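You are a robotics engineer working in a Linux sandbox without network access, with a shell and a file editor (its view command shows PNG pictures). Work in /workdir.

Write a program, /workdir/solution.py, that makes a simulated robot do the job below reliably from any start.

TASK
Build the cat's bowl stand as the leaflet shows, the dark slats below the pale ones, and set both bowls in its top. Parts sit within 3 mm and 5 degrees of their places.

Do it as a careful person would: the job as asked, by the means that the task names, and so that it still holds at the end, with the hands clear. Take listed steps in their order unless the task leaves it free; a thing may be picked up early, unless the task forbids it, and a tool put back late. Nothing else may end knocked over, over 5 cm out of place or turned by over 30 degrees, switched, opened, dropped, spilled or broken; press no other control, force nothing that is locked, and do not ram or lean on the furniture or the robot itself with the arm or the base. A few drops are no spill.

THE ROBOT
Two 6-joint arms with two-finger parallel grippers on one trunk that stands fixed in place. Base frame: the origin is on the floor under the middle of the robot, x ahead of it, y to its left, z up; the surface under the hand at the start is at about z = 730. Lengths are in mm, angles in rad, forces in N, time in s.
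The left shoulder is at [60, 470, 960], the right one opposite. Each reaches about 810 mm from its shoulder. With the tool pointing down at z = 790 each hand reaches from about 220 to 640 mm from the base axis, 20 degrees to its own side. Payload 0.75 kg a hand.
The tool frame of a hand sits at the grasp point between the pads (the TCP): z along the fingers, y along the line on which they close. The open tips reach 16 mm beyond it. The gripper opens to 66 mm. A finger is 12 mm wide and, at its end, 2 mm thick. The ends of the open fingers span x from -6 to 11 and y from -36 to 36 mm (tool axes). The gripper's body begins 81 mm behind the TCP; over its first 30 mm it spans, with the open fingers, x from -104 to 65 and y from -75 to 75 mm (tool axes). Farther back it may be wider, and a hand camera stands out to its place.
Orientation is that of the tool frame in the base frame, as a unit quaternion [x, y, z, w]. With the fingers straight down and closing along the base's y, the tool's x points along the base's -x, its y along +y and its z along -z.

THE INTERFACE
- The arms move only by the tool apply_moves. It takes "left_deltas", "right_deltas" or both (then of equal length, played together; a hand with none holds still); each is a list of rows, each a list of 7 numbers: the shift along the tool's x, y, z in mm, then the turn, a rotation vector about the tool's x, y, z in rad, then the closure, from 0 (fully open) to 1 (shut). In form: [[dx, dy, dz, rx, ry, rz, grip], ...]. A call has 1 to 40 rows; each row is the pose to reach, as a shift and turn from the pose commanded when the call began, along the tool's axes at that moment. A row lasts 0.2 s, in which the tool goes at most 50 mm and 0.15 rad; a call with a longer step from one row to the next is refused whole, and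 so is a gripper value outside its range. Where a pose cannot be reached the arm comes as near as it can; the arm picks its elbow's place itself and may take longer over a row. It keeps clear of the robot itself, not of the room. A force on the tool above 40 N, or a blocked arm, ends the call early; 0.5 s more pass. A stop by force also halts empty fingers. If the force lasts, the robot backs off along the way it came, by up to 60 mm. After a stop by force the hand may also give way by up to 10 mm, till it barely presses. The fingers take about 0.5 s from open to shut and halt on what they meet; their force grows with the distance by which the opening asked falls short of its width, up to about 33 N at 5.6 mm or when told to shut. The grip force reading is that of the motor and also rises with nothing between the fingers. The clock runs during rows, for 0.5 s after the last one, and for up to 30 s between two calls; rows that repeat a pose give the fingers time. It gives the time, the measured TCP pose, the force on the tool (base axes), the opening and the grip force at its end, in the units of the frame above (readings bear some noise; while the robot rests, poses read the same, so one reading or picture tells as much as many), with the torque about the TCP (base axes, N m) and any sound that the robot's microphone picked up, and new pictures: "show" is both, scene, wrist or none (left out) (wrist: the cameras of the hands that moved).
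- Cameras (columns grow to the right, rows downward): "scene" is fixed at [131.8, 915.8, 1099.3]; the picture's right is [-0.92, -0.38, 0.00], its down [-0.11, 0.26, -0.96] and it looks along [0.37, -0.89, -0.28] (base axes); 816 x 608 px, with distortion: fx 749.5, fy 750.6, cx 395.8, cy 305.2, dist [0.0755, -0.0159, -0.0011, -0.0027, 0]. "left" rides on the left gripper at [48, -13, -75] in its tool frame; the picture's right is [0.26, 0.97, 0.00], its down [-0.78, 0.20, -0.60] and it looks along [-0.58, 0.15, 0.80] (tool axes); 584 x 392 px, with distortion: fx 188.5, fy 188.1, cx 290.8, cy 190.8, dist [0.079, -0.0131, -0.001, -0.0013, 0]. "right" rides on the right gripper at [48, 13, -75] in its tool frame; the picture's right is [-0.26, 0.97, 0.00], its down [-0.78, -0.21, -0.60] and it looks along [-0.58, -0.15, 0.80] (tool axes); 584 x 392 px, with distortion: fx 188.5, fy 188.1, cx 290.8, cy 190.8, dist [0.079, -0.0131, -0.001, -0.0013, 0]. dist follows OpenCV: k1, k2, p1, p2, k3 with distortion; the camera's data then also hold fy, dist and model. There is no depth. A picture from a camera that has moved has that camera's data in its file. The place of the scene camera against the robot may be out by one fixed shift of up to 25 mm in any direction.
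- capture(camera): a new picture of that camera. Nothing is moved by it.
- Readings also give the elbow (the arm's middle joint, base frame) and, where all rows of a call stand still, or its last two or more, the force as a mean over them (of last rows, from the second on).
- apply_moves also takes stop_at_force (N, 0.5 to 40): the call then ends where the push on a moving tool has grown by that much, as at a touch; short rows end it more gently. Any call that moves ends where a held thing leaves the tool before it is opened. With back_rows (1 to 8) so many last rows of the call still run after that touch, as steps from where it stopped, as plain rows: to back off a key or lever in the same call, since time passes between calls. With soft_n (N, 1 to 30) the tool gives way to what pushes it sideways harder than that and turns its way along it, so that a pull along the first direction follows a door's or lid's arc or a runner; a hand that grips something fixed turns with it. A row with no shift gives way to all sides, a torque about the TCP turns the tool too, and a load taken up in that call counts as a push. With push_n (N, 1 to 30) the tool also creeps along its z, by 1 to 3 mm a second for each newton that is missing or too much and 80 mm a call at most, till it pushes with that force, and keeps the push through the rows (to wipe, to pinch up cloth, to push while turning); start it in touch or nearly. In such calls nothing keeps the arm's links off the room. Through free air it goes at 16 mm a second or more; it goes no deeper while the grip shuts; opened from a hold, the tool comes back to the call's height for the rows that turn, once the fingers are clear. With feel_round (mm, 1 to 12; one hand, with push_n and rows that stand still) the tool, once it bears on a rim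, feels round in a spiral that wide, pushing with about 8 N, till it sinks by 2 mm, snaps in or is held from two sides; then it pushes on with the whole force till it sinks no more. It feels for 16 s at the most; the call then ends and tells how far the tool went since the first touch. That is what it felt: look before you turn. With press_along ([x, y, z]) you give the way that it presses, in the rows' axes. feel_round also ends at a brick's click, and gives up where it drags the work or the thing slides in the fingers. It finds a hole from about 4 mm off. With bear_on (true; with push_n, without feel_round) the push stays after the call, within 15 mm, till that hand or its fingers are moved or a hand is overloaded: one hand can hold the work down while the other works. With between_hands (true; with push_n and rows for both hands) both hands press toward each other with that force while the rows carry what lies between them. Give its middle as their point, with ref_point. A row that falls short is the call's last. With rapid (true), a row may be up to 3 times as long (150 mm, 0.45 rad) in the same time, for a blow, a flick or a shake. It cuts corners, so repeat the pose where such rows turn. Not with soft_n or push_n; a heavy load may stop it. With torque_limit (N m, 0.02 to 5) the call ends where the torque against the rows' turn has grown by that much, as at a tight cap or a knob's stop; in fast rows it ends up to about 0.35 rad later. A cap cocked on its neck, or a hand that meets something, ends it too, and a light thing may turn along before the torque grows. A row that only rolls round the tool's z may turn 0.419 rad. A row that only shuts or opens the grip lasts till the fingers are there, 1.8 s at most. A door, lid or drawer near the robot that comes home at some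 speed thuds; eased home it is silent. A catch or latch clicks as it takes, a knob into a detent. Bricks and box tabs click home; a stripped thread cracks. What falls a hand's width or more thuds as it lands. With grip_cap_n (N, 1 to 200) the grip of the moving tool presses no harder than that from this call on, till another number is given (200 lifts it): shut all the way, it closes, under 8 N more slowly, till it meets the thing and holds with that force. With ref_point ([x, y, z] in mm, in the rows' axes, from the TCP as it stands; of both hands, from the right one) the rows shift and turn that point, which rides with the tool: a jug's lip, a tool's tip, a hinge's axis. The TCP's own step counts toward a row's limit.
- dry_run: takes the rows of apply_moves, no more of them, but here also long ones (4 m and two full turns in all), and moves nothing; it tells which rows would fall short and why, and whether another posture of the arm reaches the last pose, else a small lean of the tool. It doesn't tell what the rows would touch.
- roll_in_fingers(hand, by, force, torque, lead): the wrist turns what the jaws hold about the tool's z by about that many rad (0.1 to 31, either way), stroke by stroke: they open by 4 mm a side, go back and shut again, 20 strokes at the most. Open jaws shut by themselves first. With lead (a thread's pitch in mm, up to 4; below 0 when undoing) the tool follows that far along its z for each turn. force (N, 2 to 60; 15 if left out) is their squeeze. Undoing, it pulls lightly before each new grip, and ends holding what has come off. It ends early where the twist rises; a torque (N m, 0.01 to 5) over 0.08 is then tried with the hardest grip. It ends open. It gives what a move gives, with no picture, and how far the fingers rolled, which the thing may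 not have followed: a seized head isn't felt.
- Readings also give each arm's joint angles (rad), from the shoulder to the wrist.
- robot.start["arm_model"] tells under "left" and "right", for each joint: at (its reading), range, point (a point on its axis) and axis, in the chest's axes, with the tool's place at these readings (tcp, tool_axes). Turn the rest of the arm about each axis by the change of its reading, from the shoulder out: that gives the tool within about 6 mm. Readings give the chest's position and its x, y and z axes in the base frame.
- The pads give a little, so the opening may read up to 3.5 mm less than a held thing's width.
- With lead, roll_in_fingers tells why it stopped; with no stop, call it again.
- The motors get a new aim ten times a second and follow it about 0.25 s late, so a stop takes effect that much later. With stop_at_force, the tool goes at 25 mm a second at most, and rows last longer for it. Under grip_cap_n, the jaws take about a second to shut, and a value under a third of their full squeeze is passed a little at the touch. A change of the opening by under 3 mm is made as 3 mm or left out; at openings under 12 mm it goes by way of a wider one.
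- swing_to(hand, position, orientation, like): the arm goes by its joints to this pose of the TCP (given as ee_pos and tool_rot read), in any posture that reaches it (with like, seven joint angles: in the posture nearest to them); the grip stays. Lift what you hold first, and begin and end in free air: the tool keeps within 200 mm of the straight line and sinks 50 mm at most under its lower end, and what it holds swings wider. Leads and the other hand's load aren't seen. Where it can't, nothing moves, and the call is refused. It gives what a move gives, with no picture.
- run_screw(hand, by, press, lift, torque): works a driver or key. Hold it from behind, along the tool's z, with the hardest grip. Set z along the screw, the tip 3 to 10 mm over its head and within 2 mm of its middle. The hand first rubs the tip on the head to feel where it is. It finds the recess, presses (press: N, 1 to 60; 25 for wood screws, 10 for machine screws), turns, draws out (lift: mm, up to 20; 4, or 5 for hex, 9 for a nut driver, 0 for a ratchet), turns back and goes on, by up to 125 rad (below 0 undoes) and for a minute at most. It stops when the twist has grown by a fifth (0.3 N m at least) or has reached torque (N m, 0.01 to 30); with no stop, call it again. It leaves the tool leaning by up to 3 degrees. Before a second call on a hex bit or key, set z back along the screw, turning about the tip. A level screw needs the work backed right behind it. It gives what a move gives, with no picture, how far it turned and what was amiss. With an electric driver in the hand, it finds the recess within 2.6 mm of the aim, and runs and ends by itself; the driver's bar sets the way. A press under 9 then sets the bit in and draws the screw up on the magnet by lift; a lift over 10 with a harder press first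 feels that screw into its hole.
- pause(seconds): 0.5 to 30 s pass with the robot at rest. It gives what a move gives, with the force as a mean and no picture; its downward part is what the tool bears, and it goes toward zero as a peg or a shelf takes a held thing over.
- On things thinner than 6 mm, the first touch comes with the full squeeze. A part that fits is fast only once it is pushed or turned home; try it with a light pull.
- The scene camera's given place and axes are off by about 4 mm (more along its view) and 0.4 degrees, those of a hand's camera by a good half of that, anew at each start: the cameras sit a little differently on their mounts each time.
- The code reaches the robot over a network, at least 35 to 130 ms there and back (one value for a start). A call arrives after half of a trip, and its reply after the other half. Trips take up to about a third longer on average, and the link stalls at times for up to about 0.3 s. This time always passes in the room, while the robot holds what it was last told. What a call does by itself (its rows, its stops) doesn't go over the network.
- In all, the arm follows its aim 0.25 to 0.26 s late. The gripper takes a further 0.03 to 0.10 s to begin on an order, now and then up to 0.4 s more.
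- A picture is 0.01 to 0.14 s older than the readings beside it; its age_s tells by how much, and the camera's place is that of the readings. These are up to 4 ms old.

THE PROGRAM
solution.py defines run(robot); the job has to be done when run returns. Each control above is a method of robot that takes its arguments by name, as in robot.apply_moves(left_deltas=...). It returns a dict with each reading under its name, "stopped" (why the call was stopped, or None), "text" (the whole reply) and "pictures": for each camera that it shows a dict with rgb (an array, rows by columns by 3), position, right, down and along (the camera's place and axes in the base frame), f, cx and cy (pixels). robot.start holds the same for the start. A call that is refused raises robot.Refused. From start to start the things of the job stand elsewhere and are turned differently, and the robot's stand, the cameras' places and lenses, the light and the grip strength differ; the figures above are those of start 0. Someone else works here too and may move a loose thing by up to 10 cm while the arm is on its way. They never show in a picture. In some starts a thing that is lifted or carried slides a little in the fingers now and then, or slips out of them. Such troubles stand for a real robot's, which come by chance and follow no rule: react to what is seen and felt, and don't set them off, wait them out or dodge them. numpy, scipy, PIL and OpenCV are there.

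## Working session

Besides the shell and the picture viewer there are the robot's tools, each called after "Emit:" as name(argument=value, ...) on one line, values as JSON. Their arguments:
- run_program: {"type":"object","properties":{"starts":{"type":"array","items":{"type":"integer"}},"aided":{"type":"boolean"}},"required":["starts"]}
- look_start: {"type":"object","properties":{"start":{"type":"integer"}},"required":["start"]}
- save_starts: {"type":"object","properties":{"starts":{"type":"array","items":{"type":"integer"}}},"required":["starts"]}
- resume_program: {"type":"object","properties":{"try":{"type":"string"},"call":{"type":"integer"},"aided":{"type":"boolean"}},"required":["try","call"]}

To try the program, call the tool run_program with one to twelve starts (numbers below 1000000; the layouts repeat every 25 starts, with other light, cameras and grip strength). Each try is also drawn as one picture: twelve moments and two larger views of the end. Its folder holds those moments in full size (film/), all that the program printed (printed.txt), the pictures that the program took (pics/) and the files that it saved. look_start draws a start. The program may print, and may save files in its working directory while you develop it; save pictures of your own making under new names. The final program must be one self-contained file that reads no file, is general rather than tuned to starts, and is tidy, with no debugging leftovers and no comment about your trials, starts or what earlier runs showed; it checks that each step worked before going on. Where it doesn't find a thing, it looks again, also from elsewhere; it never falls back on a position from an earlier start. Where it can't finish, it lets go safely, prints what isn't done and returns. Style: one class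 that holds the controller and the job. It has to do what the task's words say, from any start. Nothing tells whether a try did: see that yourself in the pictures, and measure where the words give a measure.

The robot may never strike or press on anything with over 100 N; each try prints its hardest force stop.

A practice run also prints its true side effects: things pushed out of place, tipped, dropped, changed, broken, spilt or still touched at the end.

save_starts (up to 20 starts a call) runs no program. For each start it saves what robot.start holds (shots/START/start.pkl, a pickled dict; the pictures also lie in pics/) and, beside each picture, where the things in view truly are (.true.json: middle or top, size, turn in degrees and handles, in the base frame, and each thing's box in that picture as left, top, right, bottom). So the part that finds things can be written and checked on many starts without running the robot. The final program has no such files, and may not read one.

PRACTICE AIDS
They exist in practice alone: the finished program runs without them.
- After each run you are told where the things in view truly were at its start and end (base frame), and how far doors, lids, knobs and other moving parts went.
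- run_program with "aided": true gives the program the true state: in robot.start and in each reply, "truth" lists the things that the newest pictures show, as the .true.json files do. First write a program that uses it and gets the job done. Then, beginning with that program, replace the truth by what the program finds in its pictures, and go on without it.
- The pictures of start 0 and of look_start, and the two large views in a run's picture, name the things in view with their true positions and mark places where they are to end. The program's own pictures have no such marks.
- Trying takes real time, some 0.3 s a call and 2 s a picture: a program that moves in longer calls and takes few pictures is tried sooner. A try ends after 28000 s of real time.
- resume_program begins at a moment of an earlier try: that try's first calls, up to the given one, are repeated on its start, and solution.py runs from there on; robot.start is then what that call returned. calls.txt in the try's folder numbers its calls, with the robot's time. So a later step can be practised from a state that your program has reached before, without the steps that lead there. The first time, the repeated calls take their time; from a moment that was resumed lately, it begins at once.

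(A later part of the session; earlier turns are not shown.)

```bash
cd /workdir/dev; cat geo.py vis.py
```

```text
import numpy as np
from scipy.spatial.transform import Rotation

# ---------------------------------------------------------------- rigid motions

EX, EY, EZ = np.eye(3)
rad = np.radians


def unit(v):
    v = np.asarray(v, float)
    return v / np.maximum(np.linalg.norm(v, axis=-1, keepdims=True), 1e-12)


def turn(vector):
    """Rotation matrices of rotation vectors."""
    vector = np.asarray(vector, float)
    return Rotation.from_rotvec(vector.reshape(-1, 3)).as_matrix().reshape(vector.shape + (3,))


def turn_of(matrix):
    """Rotation vectors of rotation matrices (or of poses)."""
    matrix = np.asarray(matrix)[..., :3, :3]
    return Rotation.from_matrix(matrix.reshape(-1, 3, 3)).as_rotvec().reshape(matrix.shape[:-1])


def pose(place=(0, 0, 0), axes=np.eye(3)):
    """4 x 4 poses from places and rotation matrices."""
    place, axes = np.asarray(place, float), np.asarray(axes, float)
    out = np.zeros(np.broadcast_shapes(place.shape[:-1], axes.shape[:-2]) + (4, 4))
    out[..., :3, :3], out[..., :3, 3], out[..., 3, 3] = axes, place, 1.0
    return out


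def spin(axis, angle):
    """Poses that only turn about an axis through the origin."""
    return pose(axes=turn(np.multiply.outer(angle, axis)))


def inverse(T):
    back = np.swapaxes(T[..., :3, :3], -1, -2)
    return pose(-(back @ T[..., :3, 3:])[..., 0], back)


def carry(T, points):
    """Points (n, 3) of a frame, in the frame that the pose T is given in."""
    return points @ np.swapaxes(T[..., :3, :3], -1, -2) + T[..., None, :3, 3]


def nudge(T, step):
    """T shifted by step[:3] and turned about its own origin by step[3:], both in outer axes."""
    step = np.asarray(step, float)
    return pose(T[..., :3, 3] + step[..., :3], turn(step[..., 3:]) @ T[..., :3, :3])


def gap(A, B):
    """The step that nudges B onto A."""
    return np.concatenate([A[..., :3, 3] - B[..., :3, 3],
                           turn_of(A[..., :3, :3] @ np.swapaxes(B[..., :3, :3], -1, -2))], -1)


def shifted(T, shift):
    return pose(T[..., :3, 3] + shift, T[..., :3, :3])


def among(item, items):
    return any(item is other for other in items)


def skew(v):
    return np.cross(np.eye(3), v)


# ---------------------------------------------------------------- arm kinematics
# Joints: waist, shoulder, elbow, forearm roll, wrist pitch, wrist roll. With all
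# six at zero the arm points straight up.

JOINT_AXES = np.array([EZ, EY, EY, EZ, EY, EZ])


def link_poses(arm, q):
    """Poses of the six joints' frames and of the tool, (..., 7, 4, 4)."""
    q = np.asarray(q, float)
    lengths = [0, 0, arm.upper, 0, arm.fore, 0]
    T, out = pose(arm.shoulder), []
    for j in range(6):
        T = T @ pose(lengths[j] * EZ) @ spin(JOINT_AXES[j], q[..., j])
        out.append(T)
    return np.stack(out + [T @ pose(arm.tool * EZ)], -3)


def tool_pose(arm, q):
    return link_poses(arm, q)[..., 6, :, :]


def jacobian(arm, q):
    """Shift and turn of the tool for each joint's turn, (..., 6, 6)."""
    links = link_poses(arm, q)
    axes = (links[..., :6, :3, :3] @ JOINT_AXES[..., None])[..., 0]
    lever = links[..., 6:, :3, 3] - links[..., :6, :3, 3]
    return np.swapaxes(np.concatenate([np.cross(axes, lever), axes], -1), -1, -2)


def joints_for(arm, T, least_bend=0.0):
    """Elbow-up joint angles for tool poses, and the wrist's distance from the shoulder."""
    wrist = T[..., :3, 3] - arm.tool * T[..., :3, 2] - arm.shoulder
    span = np.linalg.norm(wrist, axis=-1)
    waist = np.arctan2(wrist[..., 1], wrist[..., 0])
    elbow = np.arccos(np.clip((span ** 2 - arm.upper ** 2 - arm.fore ** 2) / (2 * arm.upper * arm.fore),
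                              -1, np.cos(least_bend)))
    shoulder = np.arccos(wrist[..., 2] / span) - np.arctan2(arm.fore * np.sin(elbow),
                                                            arm.upper + arm.fore * np.cos(elbow))
    W = inverse(spin(EZ, waist) @ spin(EY, shoulder + elbow)) @ T
    return np.stack([waist, shoulder, elbow, np.arctan2(W[..., 1, 2], W[..., 0, 2]),
                     np.arccos(np.clip(W[..., 2, 2], -1, 1)),
                     np.arctan2(W[..., 2, 1], -W[..., 2, 0])], -1), span


def tool_at(place, heading=0.0, lean=0.0):
    """Tool pointing down, then leaned toward the heading; its camera trails behind."""
    return pose(place) @ spin(EZ, heading) @ spin(EY, np.pi - np.asarray(lean))
from types import SimpleNamespace as Record
import cv2
from scipy.spatial import cKDTree
from geo import *

# ---------------------------------------------------------------- shapes
# A shape has boxes (what it hides), hulls (what it may touch) and edges (what a camera sees
# of it). An edge is a row of its two ends and the outward normals of the faces that meet at it.


def box(x, y, z):
    return np.array([x, y, z], float).T


def outline_edges(corners, z, side=1):
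    """Edges round a level face that looks up (side 1) or down; a hole runs clockwise."""
    a = np.column_stack([corners, np.full(len(corners), z)])
    b = np.roll(a, -1, 0)
    return np.stack([a, b, np.tile(side * EZ, (len(a), 1)), unit(np.cross(b - a, EZ))], 1)


def upright_edges(corners, low, high):
    ring = outline_edges(corners, low)
    return np.stack([ring[:, 0], ring[:, 0] + (high - low) * EZ, ring[:, 3], np.roll(ring[:, 3], 1, 0)], 1)


def prism_edges(corners, low, high):
    return np.concatenate([outline_edges(corners, high), outline_edges(corners, low, -1),
                           upright_edges(corners, low, high)])


def rectangle(x, y, at=(0, 0)):
    return np.array([[x, y], [-x, y], [-x, -y], [x, -y]]) + at


def circle(radius, at=(0, 0), count=48):
    angle = np.arange(count) * 2 * np.pi / count
    return radius * np.column_stack([np.cos(angle), np.sin(angle)]) + at


def box_points(span, spacing=1e3):
    """Points on the faces of a box; its corners, if they may lie far apart."""
    grid = np.stack(np.meshgrid(*[np.linspace(a, b, int((b - a) / spacing) + 2) for a, b in span.T]), -1).reshape(-1, 3)
    return grid[(grid[:, None] == span).any((1, 2))]


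def make_shape(name, kind, boxes, edges, hulls=None, bevel=0.0):
    pieces = []
    for a, b, first, second in np.concatenate(edges) if edges else ():
        cuts = np.linspace(a, b, int(np.ceil(np.linalg.norm(b - a) / 32)) + 1)
        pieces += [(p, q, first, second) for p, q in zip(cuts, cuts[1:])]
    boxes = np.array(boxes)
    return Record(name=name, kind=kind, bevel=bevel, boxes=boxes, edges=np.array(pieces),
                  hulls=hulls or [box_points(b) for b in boxes],
                  bounds=np.array([boxes[:, 0].min(0), boxes[:, 1].max(0)]),
                  points=np.vstack(hulls or [box_points(b, 14) for b in boxes]))


def board_shape(name, kind, x, y, z, holes=(), bevel=0.0):
    """A slab about its middle, with half sizes x, y, z and holes in its upper face."""
    return make_shape(name, kind, [box((-x, x), (-y, y), (-z, z))],
                      [prism_edges(rectangle(x, y), -z, z)] + [outline_edges(h[::-1], z) for h in holes], bevel=bevel)


def leg_shape(half=14.0, tenon=8.0, groove=4.6, body=32.0, end=47.0, chamfer=2.4):
    """Upright about its middle, with the grooves in its +x and +y faces."""
    section = np.array([(half, half), (groove, half), (groove, tenon), (-groove, tenon), (-groove, half),
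                        (-half, half), (-half, -half), (half, -half), (half, -groove), (tenon, -groove),
                        (tenon, groove), (half, groove)])
    square, tip, length = rectangle(tenon, tenon), rectangle(tenon - chamfer, tenon - chamfer), (-body, body)
    edges = prism_edges(section, -body, body)
    flush = np.isclose(np.abs(edges[:, :2, :2]).max((1, 2)), tenon) & (edges[:, 0, 2] == edges[:, 1, 2])
    return make_shape('leg', 'orange',
                      [box((-half, tenon), (-half, tenon), length), box((tenon, half), (-half, -groove), length),
                       box((-half, -groove), (tenon, half), length), box((groove, half), (groove, half), length),
                       box((-tenon, tenon), (-tenon, tenon), (chamfer - end, end - chamfer)),
                       box((chamfer - tenon, tenon - chamfer), (chamfer - tenon, tenon - chamfer), (-end, end))],
                      [edges[~flush], upright_edges(square, body, end - chamfer), upright_edges(square, chamfer - end, -body),
                       outline_edges(square, end - chamfer), outline_edges(square, chamfer - end, -1),
                       outline_edges(tip, end), outline_edges(tip, -end, -1)],
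                      [box_points(box((-half, half), (-half, half), (z, z + 8))) for z in np.arange(-body, body, 8)] +
                      [box_points(box((-tenon, tenon), (-tenon, tenon), z)) for z in ((-end, -body), (body, end))])


def bowl_shape(outer=57.2, inner=47.7, base=39.0, height=41.0):
    """About the middle of its rim."""
    return make_shape('bowl', 'steel',
                      [box((-x, x), (-y, y), (-height, -1)) for x, y in ((base, 18), (18, base), (31, 31))],
                      [outline_edges(circle(outer), 0), outline_edges(circle(inner)[::-1], 0)],
                      [np.vstack([outline_edges(circle(outer), 0)[:, 0], outline_edges(circle(base), -height)[:, 0]])])


def solid(*boxes):
    """A shape that only hides and hinders."""
    return make_shape('link', 'plain', [box(*b) for b in boxes], [])


def thing(shape, place):
    return Record(shape=shape, pose=place, seat=None)


# The kit, in mm. The long sides of plinth, top, rack, slats and panels run along their y.
CORNERS = rectangle(60.0, 140.0)
BOWL_HOLES = np.array([(0, -66.0), (0, 66.0)])
RACK_HOLES = np.array([(0, y) for y in (-108.0, -36.0, 36.0, 108.0)])
PLINTH = board_shape('plinth', 'pale', 80, 160, 10, [rectangle(8.4, 8.4, at) for at in CORNERS])
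TOP = board_shape('top', 'pale', 80, 160, 8,
                  [rectangle(8.7, 8.7, at) for at in CORNERS] + [circle(52.8, at) for at in BOWL_HOLES])
RACK = board_shape('rack', 'pale', 20, 135, 8, [rectangle(9.2, 9.2, at) for at in RACK_HOLES])
LEG = leg_shape()
PALE_SLAT = board_shape('pale slat', 'pale', 4, 130.5, 16, bevel=1.2)
DARK_SLAT = board_shape('dark slat', 'dark', 4, 130.5, 16, bevel=1.5)
PANEL = board_shape('end panel', 'pale', 4, 50.5, 31.5, bevel=1.2)
BOWL = bowl_shape()
KIT = ((PLINTH, 1), (RACK, 1), (TOP, 1), (LEG, 4), (DARK_SLAT, 2), (PALE_SLAT, 2), (PANEL, 2), (BOWL, 2))
# How each may rest: the height of its upper face, its attitude, and how far its place and turn may be off.
UPRIGHT = np.eye(4)
RESTS = {'plinth': [(23, UPRIGHT, (4, 4, 0.5), (0.2, 0.2, 2))],
         'rack': [(16, UPRIGHT, (4, 4, 1), (0.3, 0.3, 2))],
         'top': [(34, UPRIGHT, (4, 4, 2), (1, 1, 2))],
         'pale slat': [(31, UPRIGHT, (2.5, 10, 1.5), (0.7, 1.5, 1.5))],
         'dark slat': [(31, UPRIGHT, (2.5, 10, 1.5), (0.7, 1.5, 1.5))],
         'end panel': [(62, UPRIGHT, (2.5, 5, 1.5), (1, 2, 3))],
         'bowl': [(41, UPRIGHT, (6, 6, 5), (10, 10, 0.1))]}


def resting_doubt(body):
    """How far a body that was found may be off, given that it rests on something."""
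    if body.shape is LEG:
        return spread(3, 5)
    return spread(*RESTS[body.shape.name][0][2:], body.pose)


def doubt_of(body, distance):
    """The covariance of a body whose corners may be off by about this distance."""
    half = np.ptp(body.shape.points, axis=0) / 2
    return spread(distance, np.degrees(distance / np.maximum(np.sqrt(half @ half - half ** 2), 35)), body.pose)


def overlap(first, second):
    """Whether two bodies would fill the same space."""
    for a, b in ((first, second), (second, first)):
        inner = carry(inverse(b.pose) @ a.pose, a.shape.points * 0.7 + a.shape.bounds.mean(0) * 0.3)[:, None]
        if ((inner > b.shape.boxes[:, 0]) & (inner < b.shape.boxes[:, 1])).all(2).any(1).mean() > 0.1:
            return True
    return False


# ---------------------------------------------------------------- cameras

def camera_pose(picture):
    axes = np.column_stack([picture['right'], picture['down'], picture['along']])
    return pose(picture['position'], Rotation.from_matrix(axes).as_matrix())


def project(view, points):
    """Pixels of points given in the camera's frame; far outside for what it cannot see."""
    k1, k2, p1, p2, k3 = view.dist
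    depth = np.maximum(points[..., 2], 1.0)
    x, y = points[..., 0] / depth, points[..., 1] / depth
    r2 = x * x + y * y
    gain = 1 + r2 * (k1 + r2 * (k2 + r2 * k3))
    u = view.f[0] * (x * gain + 2 * p1 * x * y + p2 * (r2 + 2 * x * x)) + view.centre[0]
    v = view.f[1] * (y * gain + 2 * p2 * x * y + p1 * (r2 + 2 * y * y)) + view.centre[1]
    hidden = (r2 > view.field) | (points[..., 2] < 5)
    return np.stack([np.where(hidden, -1e3, u), np.where(hidden, -1e3, v)], -1)


def pixels(view, points):
    """Pixels of points given in the world."""
    camera = view.pose @ view.mount
    return project(view, (points - camera[:3, 3]) @ camera[:3, :3])


def sample(image, at):
    """Interpolated values at pixels (..., 2); zero outside the picture."""
    flat = at.reshape(-1, 2).astype(np.float32)
    padded = np.concatenate([flat, np.zeros((-len(flat) % 1024, 2), np.float32)]).reshape(-1, 1024, 2)
    if not len(flat):
        return np.zeros(at.shape[:-1] + image.shape[2:], image.dtype)
    values = cv2.remap(image, padded, None, cv2.INTER_LINEAR)
    return values.reshape((-1,) + image.shape[2:])[:len(flat)].reshape(at.shape[:-1] + image.shape[2:])


def make_view(picture, place, mount=np.eye(4)):
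    rgb = np.asarray(picture['rgb'], np.float32)
    f, centre = (picture['f'], picture.get('fy', picture['f'])), (picture['cx'], picture['cy'])
    free = np.zeros(rgb.shape[:2], np.float32)
    free[3:-3, 3:-3] = 1
    return Record(rgb=rgb, f=f, centre=centre, dist=np.asarray(picture.get('dist', np.zeros(5)), float),
                  field=1.15 * (centre[0] ** 2 + centre[1] ** 2) / f[0] ** 2, pose=place, mount=mount, free=free,
                  robot=[])


def blocked(eye, points, bodies, margin=0.35):
    """Which points are hidden from the eye by the bodies' boxes (shrunk by the margin)."""
    hidden = np.zeros(len(points), bool)
    for body in bodies:
        back = inverse(body.pose)
        start = carry(back, eye[None])[0]
        way = carry(back, points) - start
        way = 1 / np.where(np.abs(way) < 1e-6, 1e-6, way)
        rows = np.flatnonzero(~hidden)
        for k, boxes in enumerate((body.shape.bounds[None], body.shape.boxes)):
            low = (boxes[:, None, 0] + margin - start) * way[rows]
            high = (boxes[:, None, 1] - margin - start) * way[rows]
            enter, leave = np.minimum(low, high).max(2), np.maximum(low, high).min(2)
            rows = rows[((enter < leave) & (enter < 1) & (leave > 0)).any(0)]
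            if not len(rows):
                break
        hidden[rows] = True
    return hidden


# ---------------------------------------------------------------- edges in a picture

def edge_points(view, body, blockers=(), spacing=5.0):
    """Points on the body's visible edges, with the way across the edge in the picture."""
< truncated lines 340-510 >
...                     cv2.DIST_L2, 3), 255).astype(np.uint8) for k in range(16)])
    return view.distances


def match(view, local, points, outward, signed, width):
    """How near points lie to the picture's edges, for many poses (local: body in camera).

    outward is a step from each point along its edge, with the face on its left in the
    picture. Returns a closeness from 0 to 1 and whether the point is in the picture.
    """
    distances = edge_distances(view)
    local = local.astype(np.float32)
    at = project(view, carry(local, points.astype(np.float32)))
    way = project(view, carry(local, (points + outward).astype(np.float32))) - at
    bins = np.round(np.arctan2(-way[..., 0], way[..., 1]) * 8 / np.pi).astype(int) % 16
    u = np.clip(at[..., 0] + 0.5, 0, view.free.shape[1] - 1).astype(int)
    v = np.clip(at[..., 1] + 0.5, 0, view.free.shape[0] - 1).astype(int)
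    distance = np.minimum(distances[bins, v, u], np.where(signed, 255, distances[bins ^ 8, v, u]))
    seen = view.free[v, u] > 0
    return seen / (1 + (distance / np.float32(4 * width)) ** 2), seen


def template(view, body, blockers=(), most=160):
    """The body's visible edge points, as match takes them."""
    found = edge_points(view, body, blockers)
    rows = np.unique(np.linspace(0, len(found.at) - 1, min(most, len(found.at))).astype(int))
    points, ends = found.points[rows], body.shape.edges[found.row[rows]]
    along = 0.5 * unit(ends[:, 1] - ends[:, 0])
    way = pixels(view, carry(body.pose, points + along)) - found.at[rows]
    along *= np.sign(np.sum(way[:, ::-1] * (1, -1) * found.across[rows], 1))[:, None]
    return points, along, found.lit[rows] & (body.shape.kind == 'pale')


def anneal(score, covariance, widths, count=600):
    """The step with the best score(steps, width), by sampling ever nearer to the best ones."""
    random = np.random.default_rng(0)
    information = np.linalg.pinv(covariance)
    best = random.multivariate_normal(np.zeros(len(covariance)), covariance, count, method='eigh')
    best[0] = 0
    for width in widths:
        scatter = np.cov(best.T) * 0.4 + covariance * 1e-4
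        steps = np.vstack([best, best[random.integers(len(best), size=count)] +
                           random.multivariate_normal(np.zeros(len(covariance)), scatter, count, method='eigh')])
        scores = score(steps, width) - 0.5 * np.einsum('ni,ij,nj->n', steps, information, steps)
        best = steps[np.argsort(-scores)[:count // 15]]
    return best[0]


def aim(view, bodies, covariance, widths=(8, 6, 5, 4, 3, 2.5, 2, 1.5)):
    """Roughly find the pose of a view, near where it is believed to be, from known bodies."""
    parts = [(body, template(view, body, bodies, 120)) for body in bodies]
    points = np.vstack([carry(body.pose, part[0]) for body, part in parts])
    along = np.vstack([part[1] @ body.pose[:3, :3].T for body, part in parts])
    signed = np.concatenate([part[2] for _, part in parts])

    def score(steps, width):
        near, seen = match(view, inverse(nudge(view.pose, steps) @ view.mount), points, along, signed, width)
        return np.sum(near + 0.35 * ~seen, 1)

    if len(points):
        view.pose = nudge(view.pose, anneal(score, covariance, widths))


def sweep(views, shape, height, area, yaws, count, cell=2.5, width=2.0, attitude=np.eye(4)):
    """The likeliest poses of a shape that rests with its upper face level at this height, best first."""
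    xs, ys = np.arange(*area[0], cell), np.arange(*area[1], cell)
    grid = np.stack(np.meshgrid(xs, ys, [height], indexing='ij'), -1).reshape(-1, 3).astype(np.float32)
    near, seen = np.zeros((16, len(grid)), np.float32), np.zeros(len(grid), np.float32)
    for view in views:
        at = pixels(view, grid)
        rows = np.flatnonzero(sample(view.free, at) > 0.99)
        at = at[rows]
        dx, dy = (pixels(view, grid[rows] + way) - at for way in (EX, EY))
        u, v = np.round(at).astype(int).T
        sharp = np.minimum(np.sqrt(np.abs(dx[:, 0] * dy[:, 1] - dx[:, 1] * dy[:, 0])), 1)
        for k in range(16):
            way = np.cos(k * np.pi / 8) * dx + np.sin(k * np.pi / 8) * dy
            bins = np.round(np.arctan2(way[:, 0], -way[:, 1]) * 8 / np.pi).astype(int) % 16
            distance = edge_distances(view)[bins, v, u]
            if shape.kind != 'pale':
                distance = np.minimum(distance, edge_distances(view)[bins ^ 8, v, u])
            near[k, rows] += sharp / (1 + (distance / (4 * width)) ** 2)
        seen[rows] += sharp
    pad = int(np.linalg.norm(shape.bounds[1]) / cell) + 2
    near = np.pad((near / (seen + 0.2)).reshape(16, len(xs), len(ys)), ((0, 0), (pad, pad), (pad, pad)))
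    edges = carry(attitude, shape.edges)
    level = edges[:, :2, 2].max()
    edges = edges[(edges[:, :2, 2] > level - 0.1).all(1)]
    edges[:, :2] = np.where(np.einsum('ni,ni->n', np.cross(edges[:, 1] - edges[:, 0], EZ), edges[:, 2] + edges[:, 3])
                            [:, None, None] > 0, edges[:, :2], edges[:, 1::-1])
    along = edges[:, 1] - edges[:, 0]
    points = np.vstack([edges[:, 0] + share * along for share in (0.25, 0.75)])
    along = np.vstack([along, along])
    weights = np.sqrt(np.linalg.norm(along, axis=1))
    best, best_yaw = np.zeros((len(xs), len(ys)), np.float32), np.zeros((len(xs), len(ys)))
    for yaw in yaws:
        cells = np.round(carry(spin(EZ, yaw), points)[:, :2] / cell).astype(int) + pad
        bins = np.round((np.arctan2(along[:, 1], along[:, 0]) + yaw) * 8 / np.pi).astype(int) % 16
        total = np.zeros_like(best)
        for (i, j), k, weight in zip(cells, bins, (weights / weights.sum()).astype(np.float32)):
            total += weight * near[k, i:i + len(xs), j:j + len(ys)]
        best_yaw[total > best] = yaw
        best = np.maximum(best, total)
    peaks = np.argwhere(best >= cv2.dilate(best, np.ones((9, 9), np.uint8)))
    peaks = peaks[np.argsort(-best[tuple(peaks.T)])[:count]]
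    return [pose([xs[i], ys[j], height - level]) @ spin(EZ, best_yaw[i, j]) @ attitude for i, j in peaks]


def seek(views, body, covariance, blockers=(), widths=(5, 4, 3, 2.5, 2, 1.5), count=400):
    """Roughly move a body, within the covariance, to where the views show its edges."""
    parts = [(view, template(view, body, blockers, 90)) for view in views]

    def score(steps, width):
        poses, total = nudge(body.pose, steps), np.zeros(len(steps))
        for view, part in parts:
            if len(part[0]):
                near, seen = match(view, inverse(view.pose @ view.mount) @ poses, *part, width)
                total += np.sum(near + 0.35 * ~seen, 1)
        return total

    body.pose = nudge(body.pose, anneal(score, covariance, widths, count))


def best_views(views, body, count, blockers=()):
    """The views that show most of the body."""
    shown = np.array([len(edge_points(view, body, blockers).at) for view in views])
    return [views[k] for k in np.argsort(-shown)[:count] if shown[k] > 0.15 * shown.max()]


def face_colour(views, body, blockers=()):
    """The median colour of a slab's upper face."""
    local = np.stack(np.meshgrid(*[np.linspace(-0.6, 0.6, 5)] * 3), -1).reshape(-1, 3)
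    up = np.argmax(np.abs(body.pose[2, :3]))
    local[:, up] = np.sign(body.pose[2, up])
    points, colours = carry(body.pose, local * body.shape.bounds[1]), [np.zeros((1, 3))]
    for view in views:
        at = pixels(view, points)
        hidden = blocked((view.pose @ view.mount)[:3, 3], points, [b for b in blockers if b is not body] + view.robot)
        colours.append(sample(view.rgb, at)[(sample(view.free, at) > 0.99) & ~hidden])
    return np.median(np.vstack(colours), 0)


def orange(view):
    """Where the picture has the colour of the legs' wood."""
    if not hasattr(view, 'orange'):
        red, green, blue = np.log(cv2.GaussianBlur(view.rgb, (0, 0), 0.7) + 8).transpose(2, 0, 1)
        view.orange = (np.clip((red - green - 0.2) / 0.1, 0, 1) * np.clip((green - blue - 0.2) / 0.1, 0, 1)).astype(np.float32)
    return view.orange


def orange_rods(views, area, floor, count, blockers=(), cell=5.0):
    """Poses, with z along the rod, where the views agree on something orange of a leg's size."""
    low = np.array([area[0][0], area[1][0], floor + 1])
    size = (np.array([area[0][1], area[1][1], floor + 125]) - low) // cell
    grid = (np.stack(np.indices(size.astype(int)), -1) * cell + low).astype(np.float32)
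    votes, seen = np.zeros((2,) + grid.shape[:3], np.float32)
    sights = []
    for view in views:
        at = pixels(view, grid)
        free = sample(view.free, at) > 0.99
        sights.append((view, free, sample(orange(view), at) * free))
        votes += sights[-1][2]
    maybe = votes > 1.2
    for view, free, vote in sights:
        hidden = blocked((view.pose @ view.mount)[:3, 3], grid[maybe], list(blockers) + view.robot)
        seen[maybe] += np.where(hidden, vote[maybe], free[maybe])
    filled = np.clip((votes / (seen + 0.3) - 0.45) / 0.35, 0, 1) * maybe
    tilts = [(0, 0)] + [(tilt, heading) for tilt in (50, 64, 77, 90) for heading in range(0, 360 - 180 * (tilt == 90), 15)]
    turns = np.array([spin(EZ, rad(heading)) @ spin(EY, rad(tilt)) for tilt, heading in tilts])
    core = np.array([(*at, z) for z in np.linspace(-28, 28, 5) for at in circle(9, count=6)] + [(0, 0, -40), (0, 0, 40)] * 3)
    shell = np.array([(*at, z) for z in (-25, 0, 25) for at in circle(26, count=6)] + [(0, 0, -58), (0, 0, 58)] * 2)

    def share(centres, points):
        cells = np.round((centres[:, None, None] + carry(turns, points) - low) / cell).astype(int)
        inside = ((cells >= 0) & (cells < size)).all(-1)
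        return (filled[tuple(np.moveaxis(cells * inside[..., None], -1, 0))] * inside).mean(-1)

    def take_out(place):
        local = carry(inverse(place), grid)
        filled[(np.hypot(local[..., 0], local[..., 1]) < 24) & (np.abs(local[..., 2]) < 52)] = 0

    for body in blockers:
        if body.shape is LEG:
            take_out(body.pose)
    rods = []
    for _ in range(count):
        dense = uniform_filter(filled, 3)
        centres = grid[dense > max(0.75 * dense.max(), 0.25)]
        centres = centres[::len(centres) // 1200 + 1]
        if len(centres):
            score = share(centres, core) - 0.5 * share(centres, shell)
            i, k = np.unravel_index(np.argmax(score), score.shape)
            rods.append(shifted(turns[k], centres[i]))
            take_out(rods[-1])
    return rods


def agreement(body):
    """The share of the body's visible edges that the last fit found in the pictures."""
    tried, agreed = body.support.sum(0)
    return agreed / (tried + 3)


def merit(body):
    """How much the pictures spoke for the body's pose in the last fit."""
    tried, agreed = body.support.sum(0)
    return agreed - 0.5 * tried


# ---------------------------------------------------------------- the gripper
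# Sections of a finger: z, then its span in x and (outward from the pad) in y.

FINGER = np.array([(16, -3, 10, 0, 3), (-42, -19, 22, 5, 21), (-49, -21, 30, 6, 25), (-56, -23, 31, 7, 28),
                   (-61, -17, 23, 7, 27), (-81, -17, 23, 7, 27)], float)


def mask_fingers(view, opening, margin=2.0):
    """Mark the pixels that the hand's own fingers may cover as not free."""
    height, width = view.free.shape
    matrix = np.array([[view.f[0], 0, view.centre[0]], [0, view.f[1], view.centre[1]], [0, 0, 1]])
    grid = np.stack(np.meshgrid(np.arange(0, width + 8, 8.0), np.arange(0, height + 8, 8.0)), -1)
    rays = cv2.undistortPoints(grid.reshape(-1, 1, 2), matrix, view.dist).reshape(grid.shape).astype(np.float32)
    rays = sample(rays, np.stack(np.meshgrid(np.arange(width), np.arange(height)), -1) / 8)
    canvas = np.ones((1000, 1000), np.float32)
    for side in (-1, 1):
        for pair in zip(FINGER, FINGER[1:]):
            corners = np.array([(x, side * (opening / 2 + y), z + margin * (z > 0))
                                for z, x0, x1, y0, y1 in pair
                                for x in (x0 - margin, x1 + margin) for y in (y0 - margin, y1 + margin)])
            local = carry(inverse(view.mount), corners)
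            flat = local[:, :2] / np.maximum(local[:, 2:], 4) * 200 + 500
            cv2.fillConvexPoly(canvas, cv2.convexHull(np.round(flat).astype(np.int32)), 0)
    view.free *= sample(canvas, rays * 200 + 500) > 0.99


# Rail, the box on one side, the hand camera on the other, and the housing up to the wrist.
PALM = solid(((-28, 34), (-75, 75), (-111, -81)), ((-104, -28), (-28, 28), (-140, -81)),
             ((34, 65), (-27, 27), (-100, -66)), ((-32, 42), (-45, 45), (-225, -111)))
LINK = solid(((-45, 45), (-45, 45), (-30, 330)))
COLUMN = solid(((-90, 90), (-90, 90), (-300, 20)))


def hand_points(opening):
    """Points all over the hand, in the tool's frame."""
    points = [PALM.points]
    for z in np.concatenate([np.arange(16, -12, -4), np.arange(-12, -81, -7)]):
        x0, x1, y0, y1 = (np.interp(-z, -FINGER[:, 0], FINGER[:, k]) for k in range(1, 5))
        points += [[(x, side * (opening / 2 + y), z)] for side in (-1, 1)
                   for x in np.linspace(x0, x1, int((x1 - x0) / 9) + 2) for y in np.linspace(y0, y1, int((y1 - y0) / 9) + 2)]
    return np.vstack(points)


def finger_shape(opening):
    """Both fingers as stacks of boxes."""
    boxes = []
    cuts = np.array([16, 8, 0, -12, -26, -42, -81])
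    for high, low in zip(cuts, cuts[1:]):
        x0, x1, y0, y1 = (np.interp(-max(low + 2, -56), -FINGER[:, 0], FINGER[:, k]) for k in range(1, 5))
        boxes += [((x0, x1), sorted(side * (opening / 2 + np.array([y0 / 2, y1]))), (low, high)) for side in (-1, 1)]
    return solid(*boxes)


# ---------------------------------------------------------------- room to move
# A relief holds, for each square millimetre of the bench, the height of what stands there.

RELIEF_CORNER, RELIEF_SIZE = np.array([0, -800]), (1000, 1700)


def relief(things, ground, margin):
    """The things drawn over the ground's relief, all widened by the margin."""
    heights = np.zeros(RELIEF_SIZE, np.float32)
    hulls = [carry(item.pose, hull) for item in things for hull in item.shape.hulls]
    for hull in sorted(hulls, key=lambda hull: hull[:, 2].max()):
        outline = cv2.convexHull(np.round(16 * (hull[:, :2] - RELIEF_CORNER))[:, ::-1].astype(np.int32))
        cv2.fillConvexPoly(heights, outline, hull[:, 2].max(), cv2.LINE_8, 4)
    kernel = cv2.getStructuringElement(cv2.MORPH_ELLIPSE if margin < 6 else cv2.MORPH_RECT, (2 * margin + 1,) * 2)
    return cv2.dilate(np.maximum(heights, ground), kernel)


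def headroom(heights, poses, points):
    """For each pose, how far the lowest of its points stays above the relief."""
    world = carry(poses.astype(np.float32), points.astype(np.float32))
    i, j = (np.clip(world[..., k] - RELIEF_CORNER[k] + 0.5, 0, RELIEF_SIZE[k] - 1).astype(int) for k in (0, 1))
    return (world[..., 2] - heights[i, j]).min(-1)
```

```bash
cd /workdir/dev; sed -n 215,395p vis.py
```

```text
# ---------------------------------------------------------------- edges in a picture

def edge_points(view, body, blockers=(), spacing=5.0):
    """Points on the body's visible edges, with the way across the edge in the picture."""
    camera = view.pose @ view.mount
    local = inverse(camera) @ body.pose
    eye = inverse(local)[:3, 3]
    edges = body.shape.edges
    facing = np.einsum('nij,nj->ni', edges[:, 2:], unit(eye - edges[:, 0])) > 0
    dull = facing.all(1) & ((edges[:, 2:] @ body.pose[2, :3]).max(1) < 0.6) & (body.shape.bevel > 0)
    rows = np.flatnonzero(facing.any(1) & ~dull)
    ends = project(view, carry(local, edges[rows, :2].reshape(-1, 3))).reshape(-1, 2, 2)
    length = np.where(ends.min((1, 2)) > -900, np.linalg.norm(ends[:, 1] - ends[:, 0], axis=1), 0)
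    count = np.where(length > 2.5, np.maximum(np.round(length / spacing), 1), 0).astype(int)
    piece = np.repeat(np.arange(len(rows)), count)
    share = (np.arange(len(piece)) - np.repeat(np.cumsum(count) - count, count) + 0.5) / count[piece]
    row = rows[piece]
    along = edges[row, 1] - edges[row, 0]
    points = edges[row, 0] + share[:, None] * along
    at = project(view, carry(local, points))
    keep = sample(view.free, at) > 0.99
    keep[keep] = ~blocked(camera[:3, 3], carry(body.pose, points[keep]),
                          [body] + [b for b in blockers if b is not body] + view.robot)
    row, points, at, along, piece = row[keep], points[keep], at[keep], unit(along[keep]), piece[keep]
    if body.shape.bevel:
        # Of a bevel one sees the border that stands out farther or, within the outline, the lower one.
        first, second = edges[row, 2], edges[row, 3]
        side = np.cross(along, points - eye)
        share = np.abs(np.sum(first * side, 1)) > np.abs(np.sum(second * side, 1))
        share = np.where(facing[row].all(1), (second - first) @ body.pose[2, :3] > 0, share)[:, None] * 1.0
        points = points - body.shape.bevel * (share * second + (1 - share) * first)
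        at = project(view, carry(local, points))
    tangent = unit(project(view, carry(local, points + 0.05 * along)) - at)
    across = tangent[:, ::-1] * (1, -1)
    # The way across points out of the face that is seen; of two, out of the upper one.
    up = edges[row, 2:] @ body.pose[2, :3]
    which = np.argmax(facing[row] * (2 + up), 1)
    face, other = edges[row, 2 + which], edges[row, 3 - which]
    outward = other - face * np.sum(other * face, 1, keepdims=True)
    across *= np.where(np.sum((project(view, carry(local, points + 0.05 * outward)) - at) * across, 1) < 0, -1, 1)[:, None]
    return Record(points=points, at=at, across=across, rim=~facing[row].all(1), row=row,
                  lit=up[np.arange(len(row)), which] > 0.8, size=(length / np.maximum(count, 1))[piece])


def warmth(rgb):
    """Near 0.5 on the legs' orange wood, 0.2 on pale wood and 0 on grey."""
    return (rgb[..., 0] - 0.5 * (rgb[..., 1] + rgb[..., 2])) / (rgb[..., 0] + 25.0)


def find_steps(view, body, found, reach):
    """Add to each edge point the colour steps across it: how far off, and how strong."""
    offsets = np.arange(-reach - 2, reach + 2.1, 0.5)
    tangent = found.across[:, ::-1] * (1, -1) * np.minimum(found.size / 4, 1.4)[:, None]
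    line = found.at[:, None] + offsets[:, None] * found.across[:, None]
    profile = sample(view.rgb, line[:, :, None] + np.array([-1, 0, 1])[:, None] * tangent[:, None, None]).mean(2)
    free = sample(view.free, line) > 0.99
    slope = np.zeros_like(profile)
    slope[:, 2:-2] = (profile[:, 4:] + profile[:, 3:-1] - profile[:, 1:-3] - profile[:, :-4]) / 3
    size = np.linalg.norm(slope, axis=2)
    before, here, after = size[:, 3:-5], size[:, 4:-4], size[:, 5:-3]
    inner, outer = profile[:, :-8], profile[:, 8:]
    strength = here / (0.12 * np.maximum(inner, outer).max(2) + 6)
    peak = (here > before) & (here >= after) & free[:, :-8] & free[:, 8:] & (strength > 0.3)
    if body.shape.kind == 'pale':
        peak &= ~found.lit[:, None] | (slope[:, 4:-4].sum(2) < 0)
    if body.shape.kind == 'orange':
        peak &= (warmth(inner) > 0.2) & (found.rim[:, None] | (warmth(outer) > 0.2))
    strength = np.where(peak, np.tanh(strength / 1.5), 0)
    offset = offsets[4:-4] + 0.25 * (before - after) / np.minimum(before - 2 * here + after, -1e-6)
    best = np.argsort(-strength / (1 + np.abs(offsets[4:-4]) / reach), 1)[:, :4]
    found.offset = np.where(np.take_along_axis(peak, best, 1), np.take_along_axis(offset, best, 1), 0)
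    found.strength = np.take_along_axis(strength, best, 1)
    return found


def crowded(found):
    """Edge points with another, parallel edge too near to be told apart."""
    out = np.zeros(len(found.at), bool)
    i, j = cKDTree(found.at).query_pairs(4.5, output_type='ndarray').T
    apart = np.abs(np.sum((found.at[i] - found.at[j]) * found.across[i], 1))
    near = (np.abs(np.sum(found.across[i] * found.across[j], 1)) > 0.9) & (apart < 2.0) & (apart > 0.4) & \
        (found.row[i] != found.row[j])
    out[i[near]] = out[j[near]] = True
    return out


def spread(shift, angle, place=np.eye(4)):
    """Covariance of a pose known to about shift (mm) and angle (degrees) along the axes of place."""
    axes = np.kron(np.eye(2), place[:3, :3])
    return axes @ np.diag(np.concatenate([np.broadcast_to(shift, 3), rad(np.broadcast_to(angle, 3))]) ** 2) @ axes.T


def leverage(lever):
    """The step of a pose that hangs by the lever from a point, for each step of that point."""
    slope = np.eye(6)
    slope[:3, 3:] = -skew(lever)
    return slope


def belief(items, doubt):
    """What is known of some views or bodies before a fit: they are where they now stand, within a covariance."""
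    return Record(items=items, poses=np.array([item.pose for item in items]), doubt=doubt)


def fit(views, bodies, beliefs, blockers=(), ties=(), reaches=(6, 3, 2)):
    """Move the items of the beliefs until the bodies' edges lie on the pictures' edges.

    A tie (view, body, pose, covariance) draws a body to a pose in that view's frame. Leaves in each belief
    the doubt that is left, and in each body its support: per view, the points tried and those that agree.
    """
    loose = [item for known in beliefs for item in known.items]
    slot = {id(item): slice(6 * k, 6 * k + 6) for k, item in enumerate(loose)}
    firmness = block_diag(np.zeros((0, 0)), *[np.linalg.inv(known.doubt) for known in beliefs])
    blockers = list(bodies) + [b for b in blockers if not among(b, bodies)]
    for reach in reaches:
        pairs = [(view, body, edge_points(view, body, blockers)) for view in views for body in bodies]
        pairs = [(view, body, find_steps(view, body, found, reach)) for view, body, found in pairs if len(found.at)]
        for view, body, found in pairs:
            found.weight = np.where(crowded(found), 0.2, 1.0) * np.minimum(found.size / 5, 1) * \
                np.where(found.rim | (body.shape.bevel == 0), 1.0, 0.4)
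        for width in np.maximum(reach * np.array([0.6, 0.45, 0.3, 0.22, 0.22]), 0.5):
            normal = firmness.copy()
            pull = firmness @ np.ravel([gap(place, item.pose) for known in beliefs
                                        for place, item in zip(known.poses, known.items)])

            def add(parts, weight, error):
                parts = [(slot[id(item)], slope) for item, slope in parts if id(item) in slot]
                for rows, slope in parts:
                    weighted = slope.T * weight if weight.ndim == 1 else slope.T @ weight
                    pull[rows] += weighted @ error
                    for columns, other in parts:
                        normal[rows, columns] += weighted @ other

            for view, body, held, doubt in ties:
                back = np.kron(np.eye(2), view.pose[:3, :3].T)
                lever = leverage(body.pose[:3, 3] - view.pose[:3, 3])
                add([(body, back), (view, -back @ lever)], np.linalg.inv(doubt), gap(held, inverse(view.pose) @ body.pose))
            for view, body, found in pairs:
                world = carry(body.pose, found.points)
                moved = np.sum((pixels(view, world + np.vstack([np.zeros(3), 0.01 * np.eye(3)])[:, None]) - found.at)
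                               * found.across, -1)
                slope = np.clip((moved[1:] - moved[0]).T / 0.01, -20, 20)
                errors = found.offset - moved[0][:, None]
                belief = found.strength * np.exp(-0.5 * (errors / width) ** 2)
                total = belief.sum(1)
                found.error = (belief * errors).sum(1) / np.maximum(total, 1e-9)
                found.agree = total / (total + 0.25)
                found.slopes = [(body, np.hstack([slope, np.cross(world - body.pose[:3, 3], slope)])),
                                (view, -np.hstack([slope, np.cross(world - view.pose[:3, 3], slope)]))]
                add(found.slopes, found.weight * found.agree / width ** 2, found.error)
            step = np.linalg.solve(normal, pull)
            for item in loose:
                item.pose = nudge(item.pose, step[slot[id(item)]])
    for body in bodies:
        body.support = np.zeros((len(views), 2))
    for view, body, found in pairs:
        body.support[[view is other for other in views]] = found.weight.sum(), found.weight @ np.minimum(found.agree / 0.65, 1)
    left = np.linalg.inv(normal)
    for known in beliefs:
        rows = slice(slot[id(known.items[0])].start, slot[id(known.items[-1])].stop)
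        known.left = left[rows, rows]


# ---------------------------------------------------------------- searching

def edge_distances(view):
    """For 16 ways from bright to dark, each pixel's distance to the nearest such edge."""
    if not hasattr(view, 'distances'):
        smooth = np.sqrt(cv2.GaussianBlur(view.rgb, (0, 0), 0.8) + 10) * 16
        dx, dy = (cv2.Sobel(smooth, cv2.CV_32F, *order) for order in ((1, 0), (0, 1)))
        edge = (cv2.Canny(dx.astype(np.int16), dy.astype(np.int16), 30, 55, L2gradient=True) > 0) & (view.free > 0)
        way = np.arctan2(-dy.sum(2), -dx.sum(2)) * 8 / np.pi
        view.distances = np.stack([
            np.minimum(4 * cv2.distanceTransform((~(edge & (np.abs((way - k + 8) % 16 - 8) < 1))).astype(np.uint8),
                                                 cv2.DIST_L2, 3), 255).astype(np.uint8) for k in range(16)])
    return view.distances


def match(view, local, points, outward, signed, width):
    """How near points lie to the picture's edges, for many poses (local: body in camera).
```

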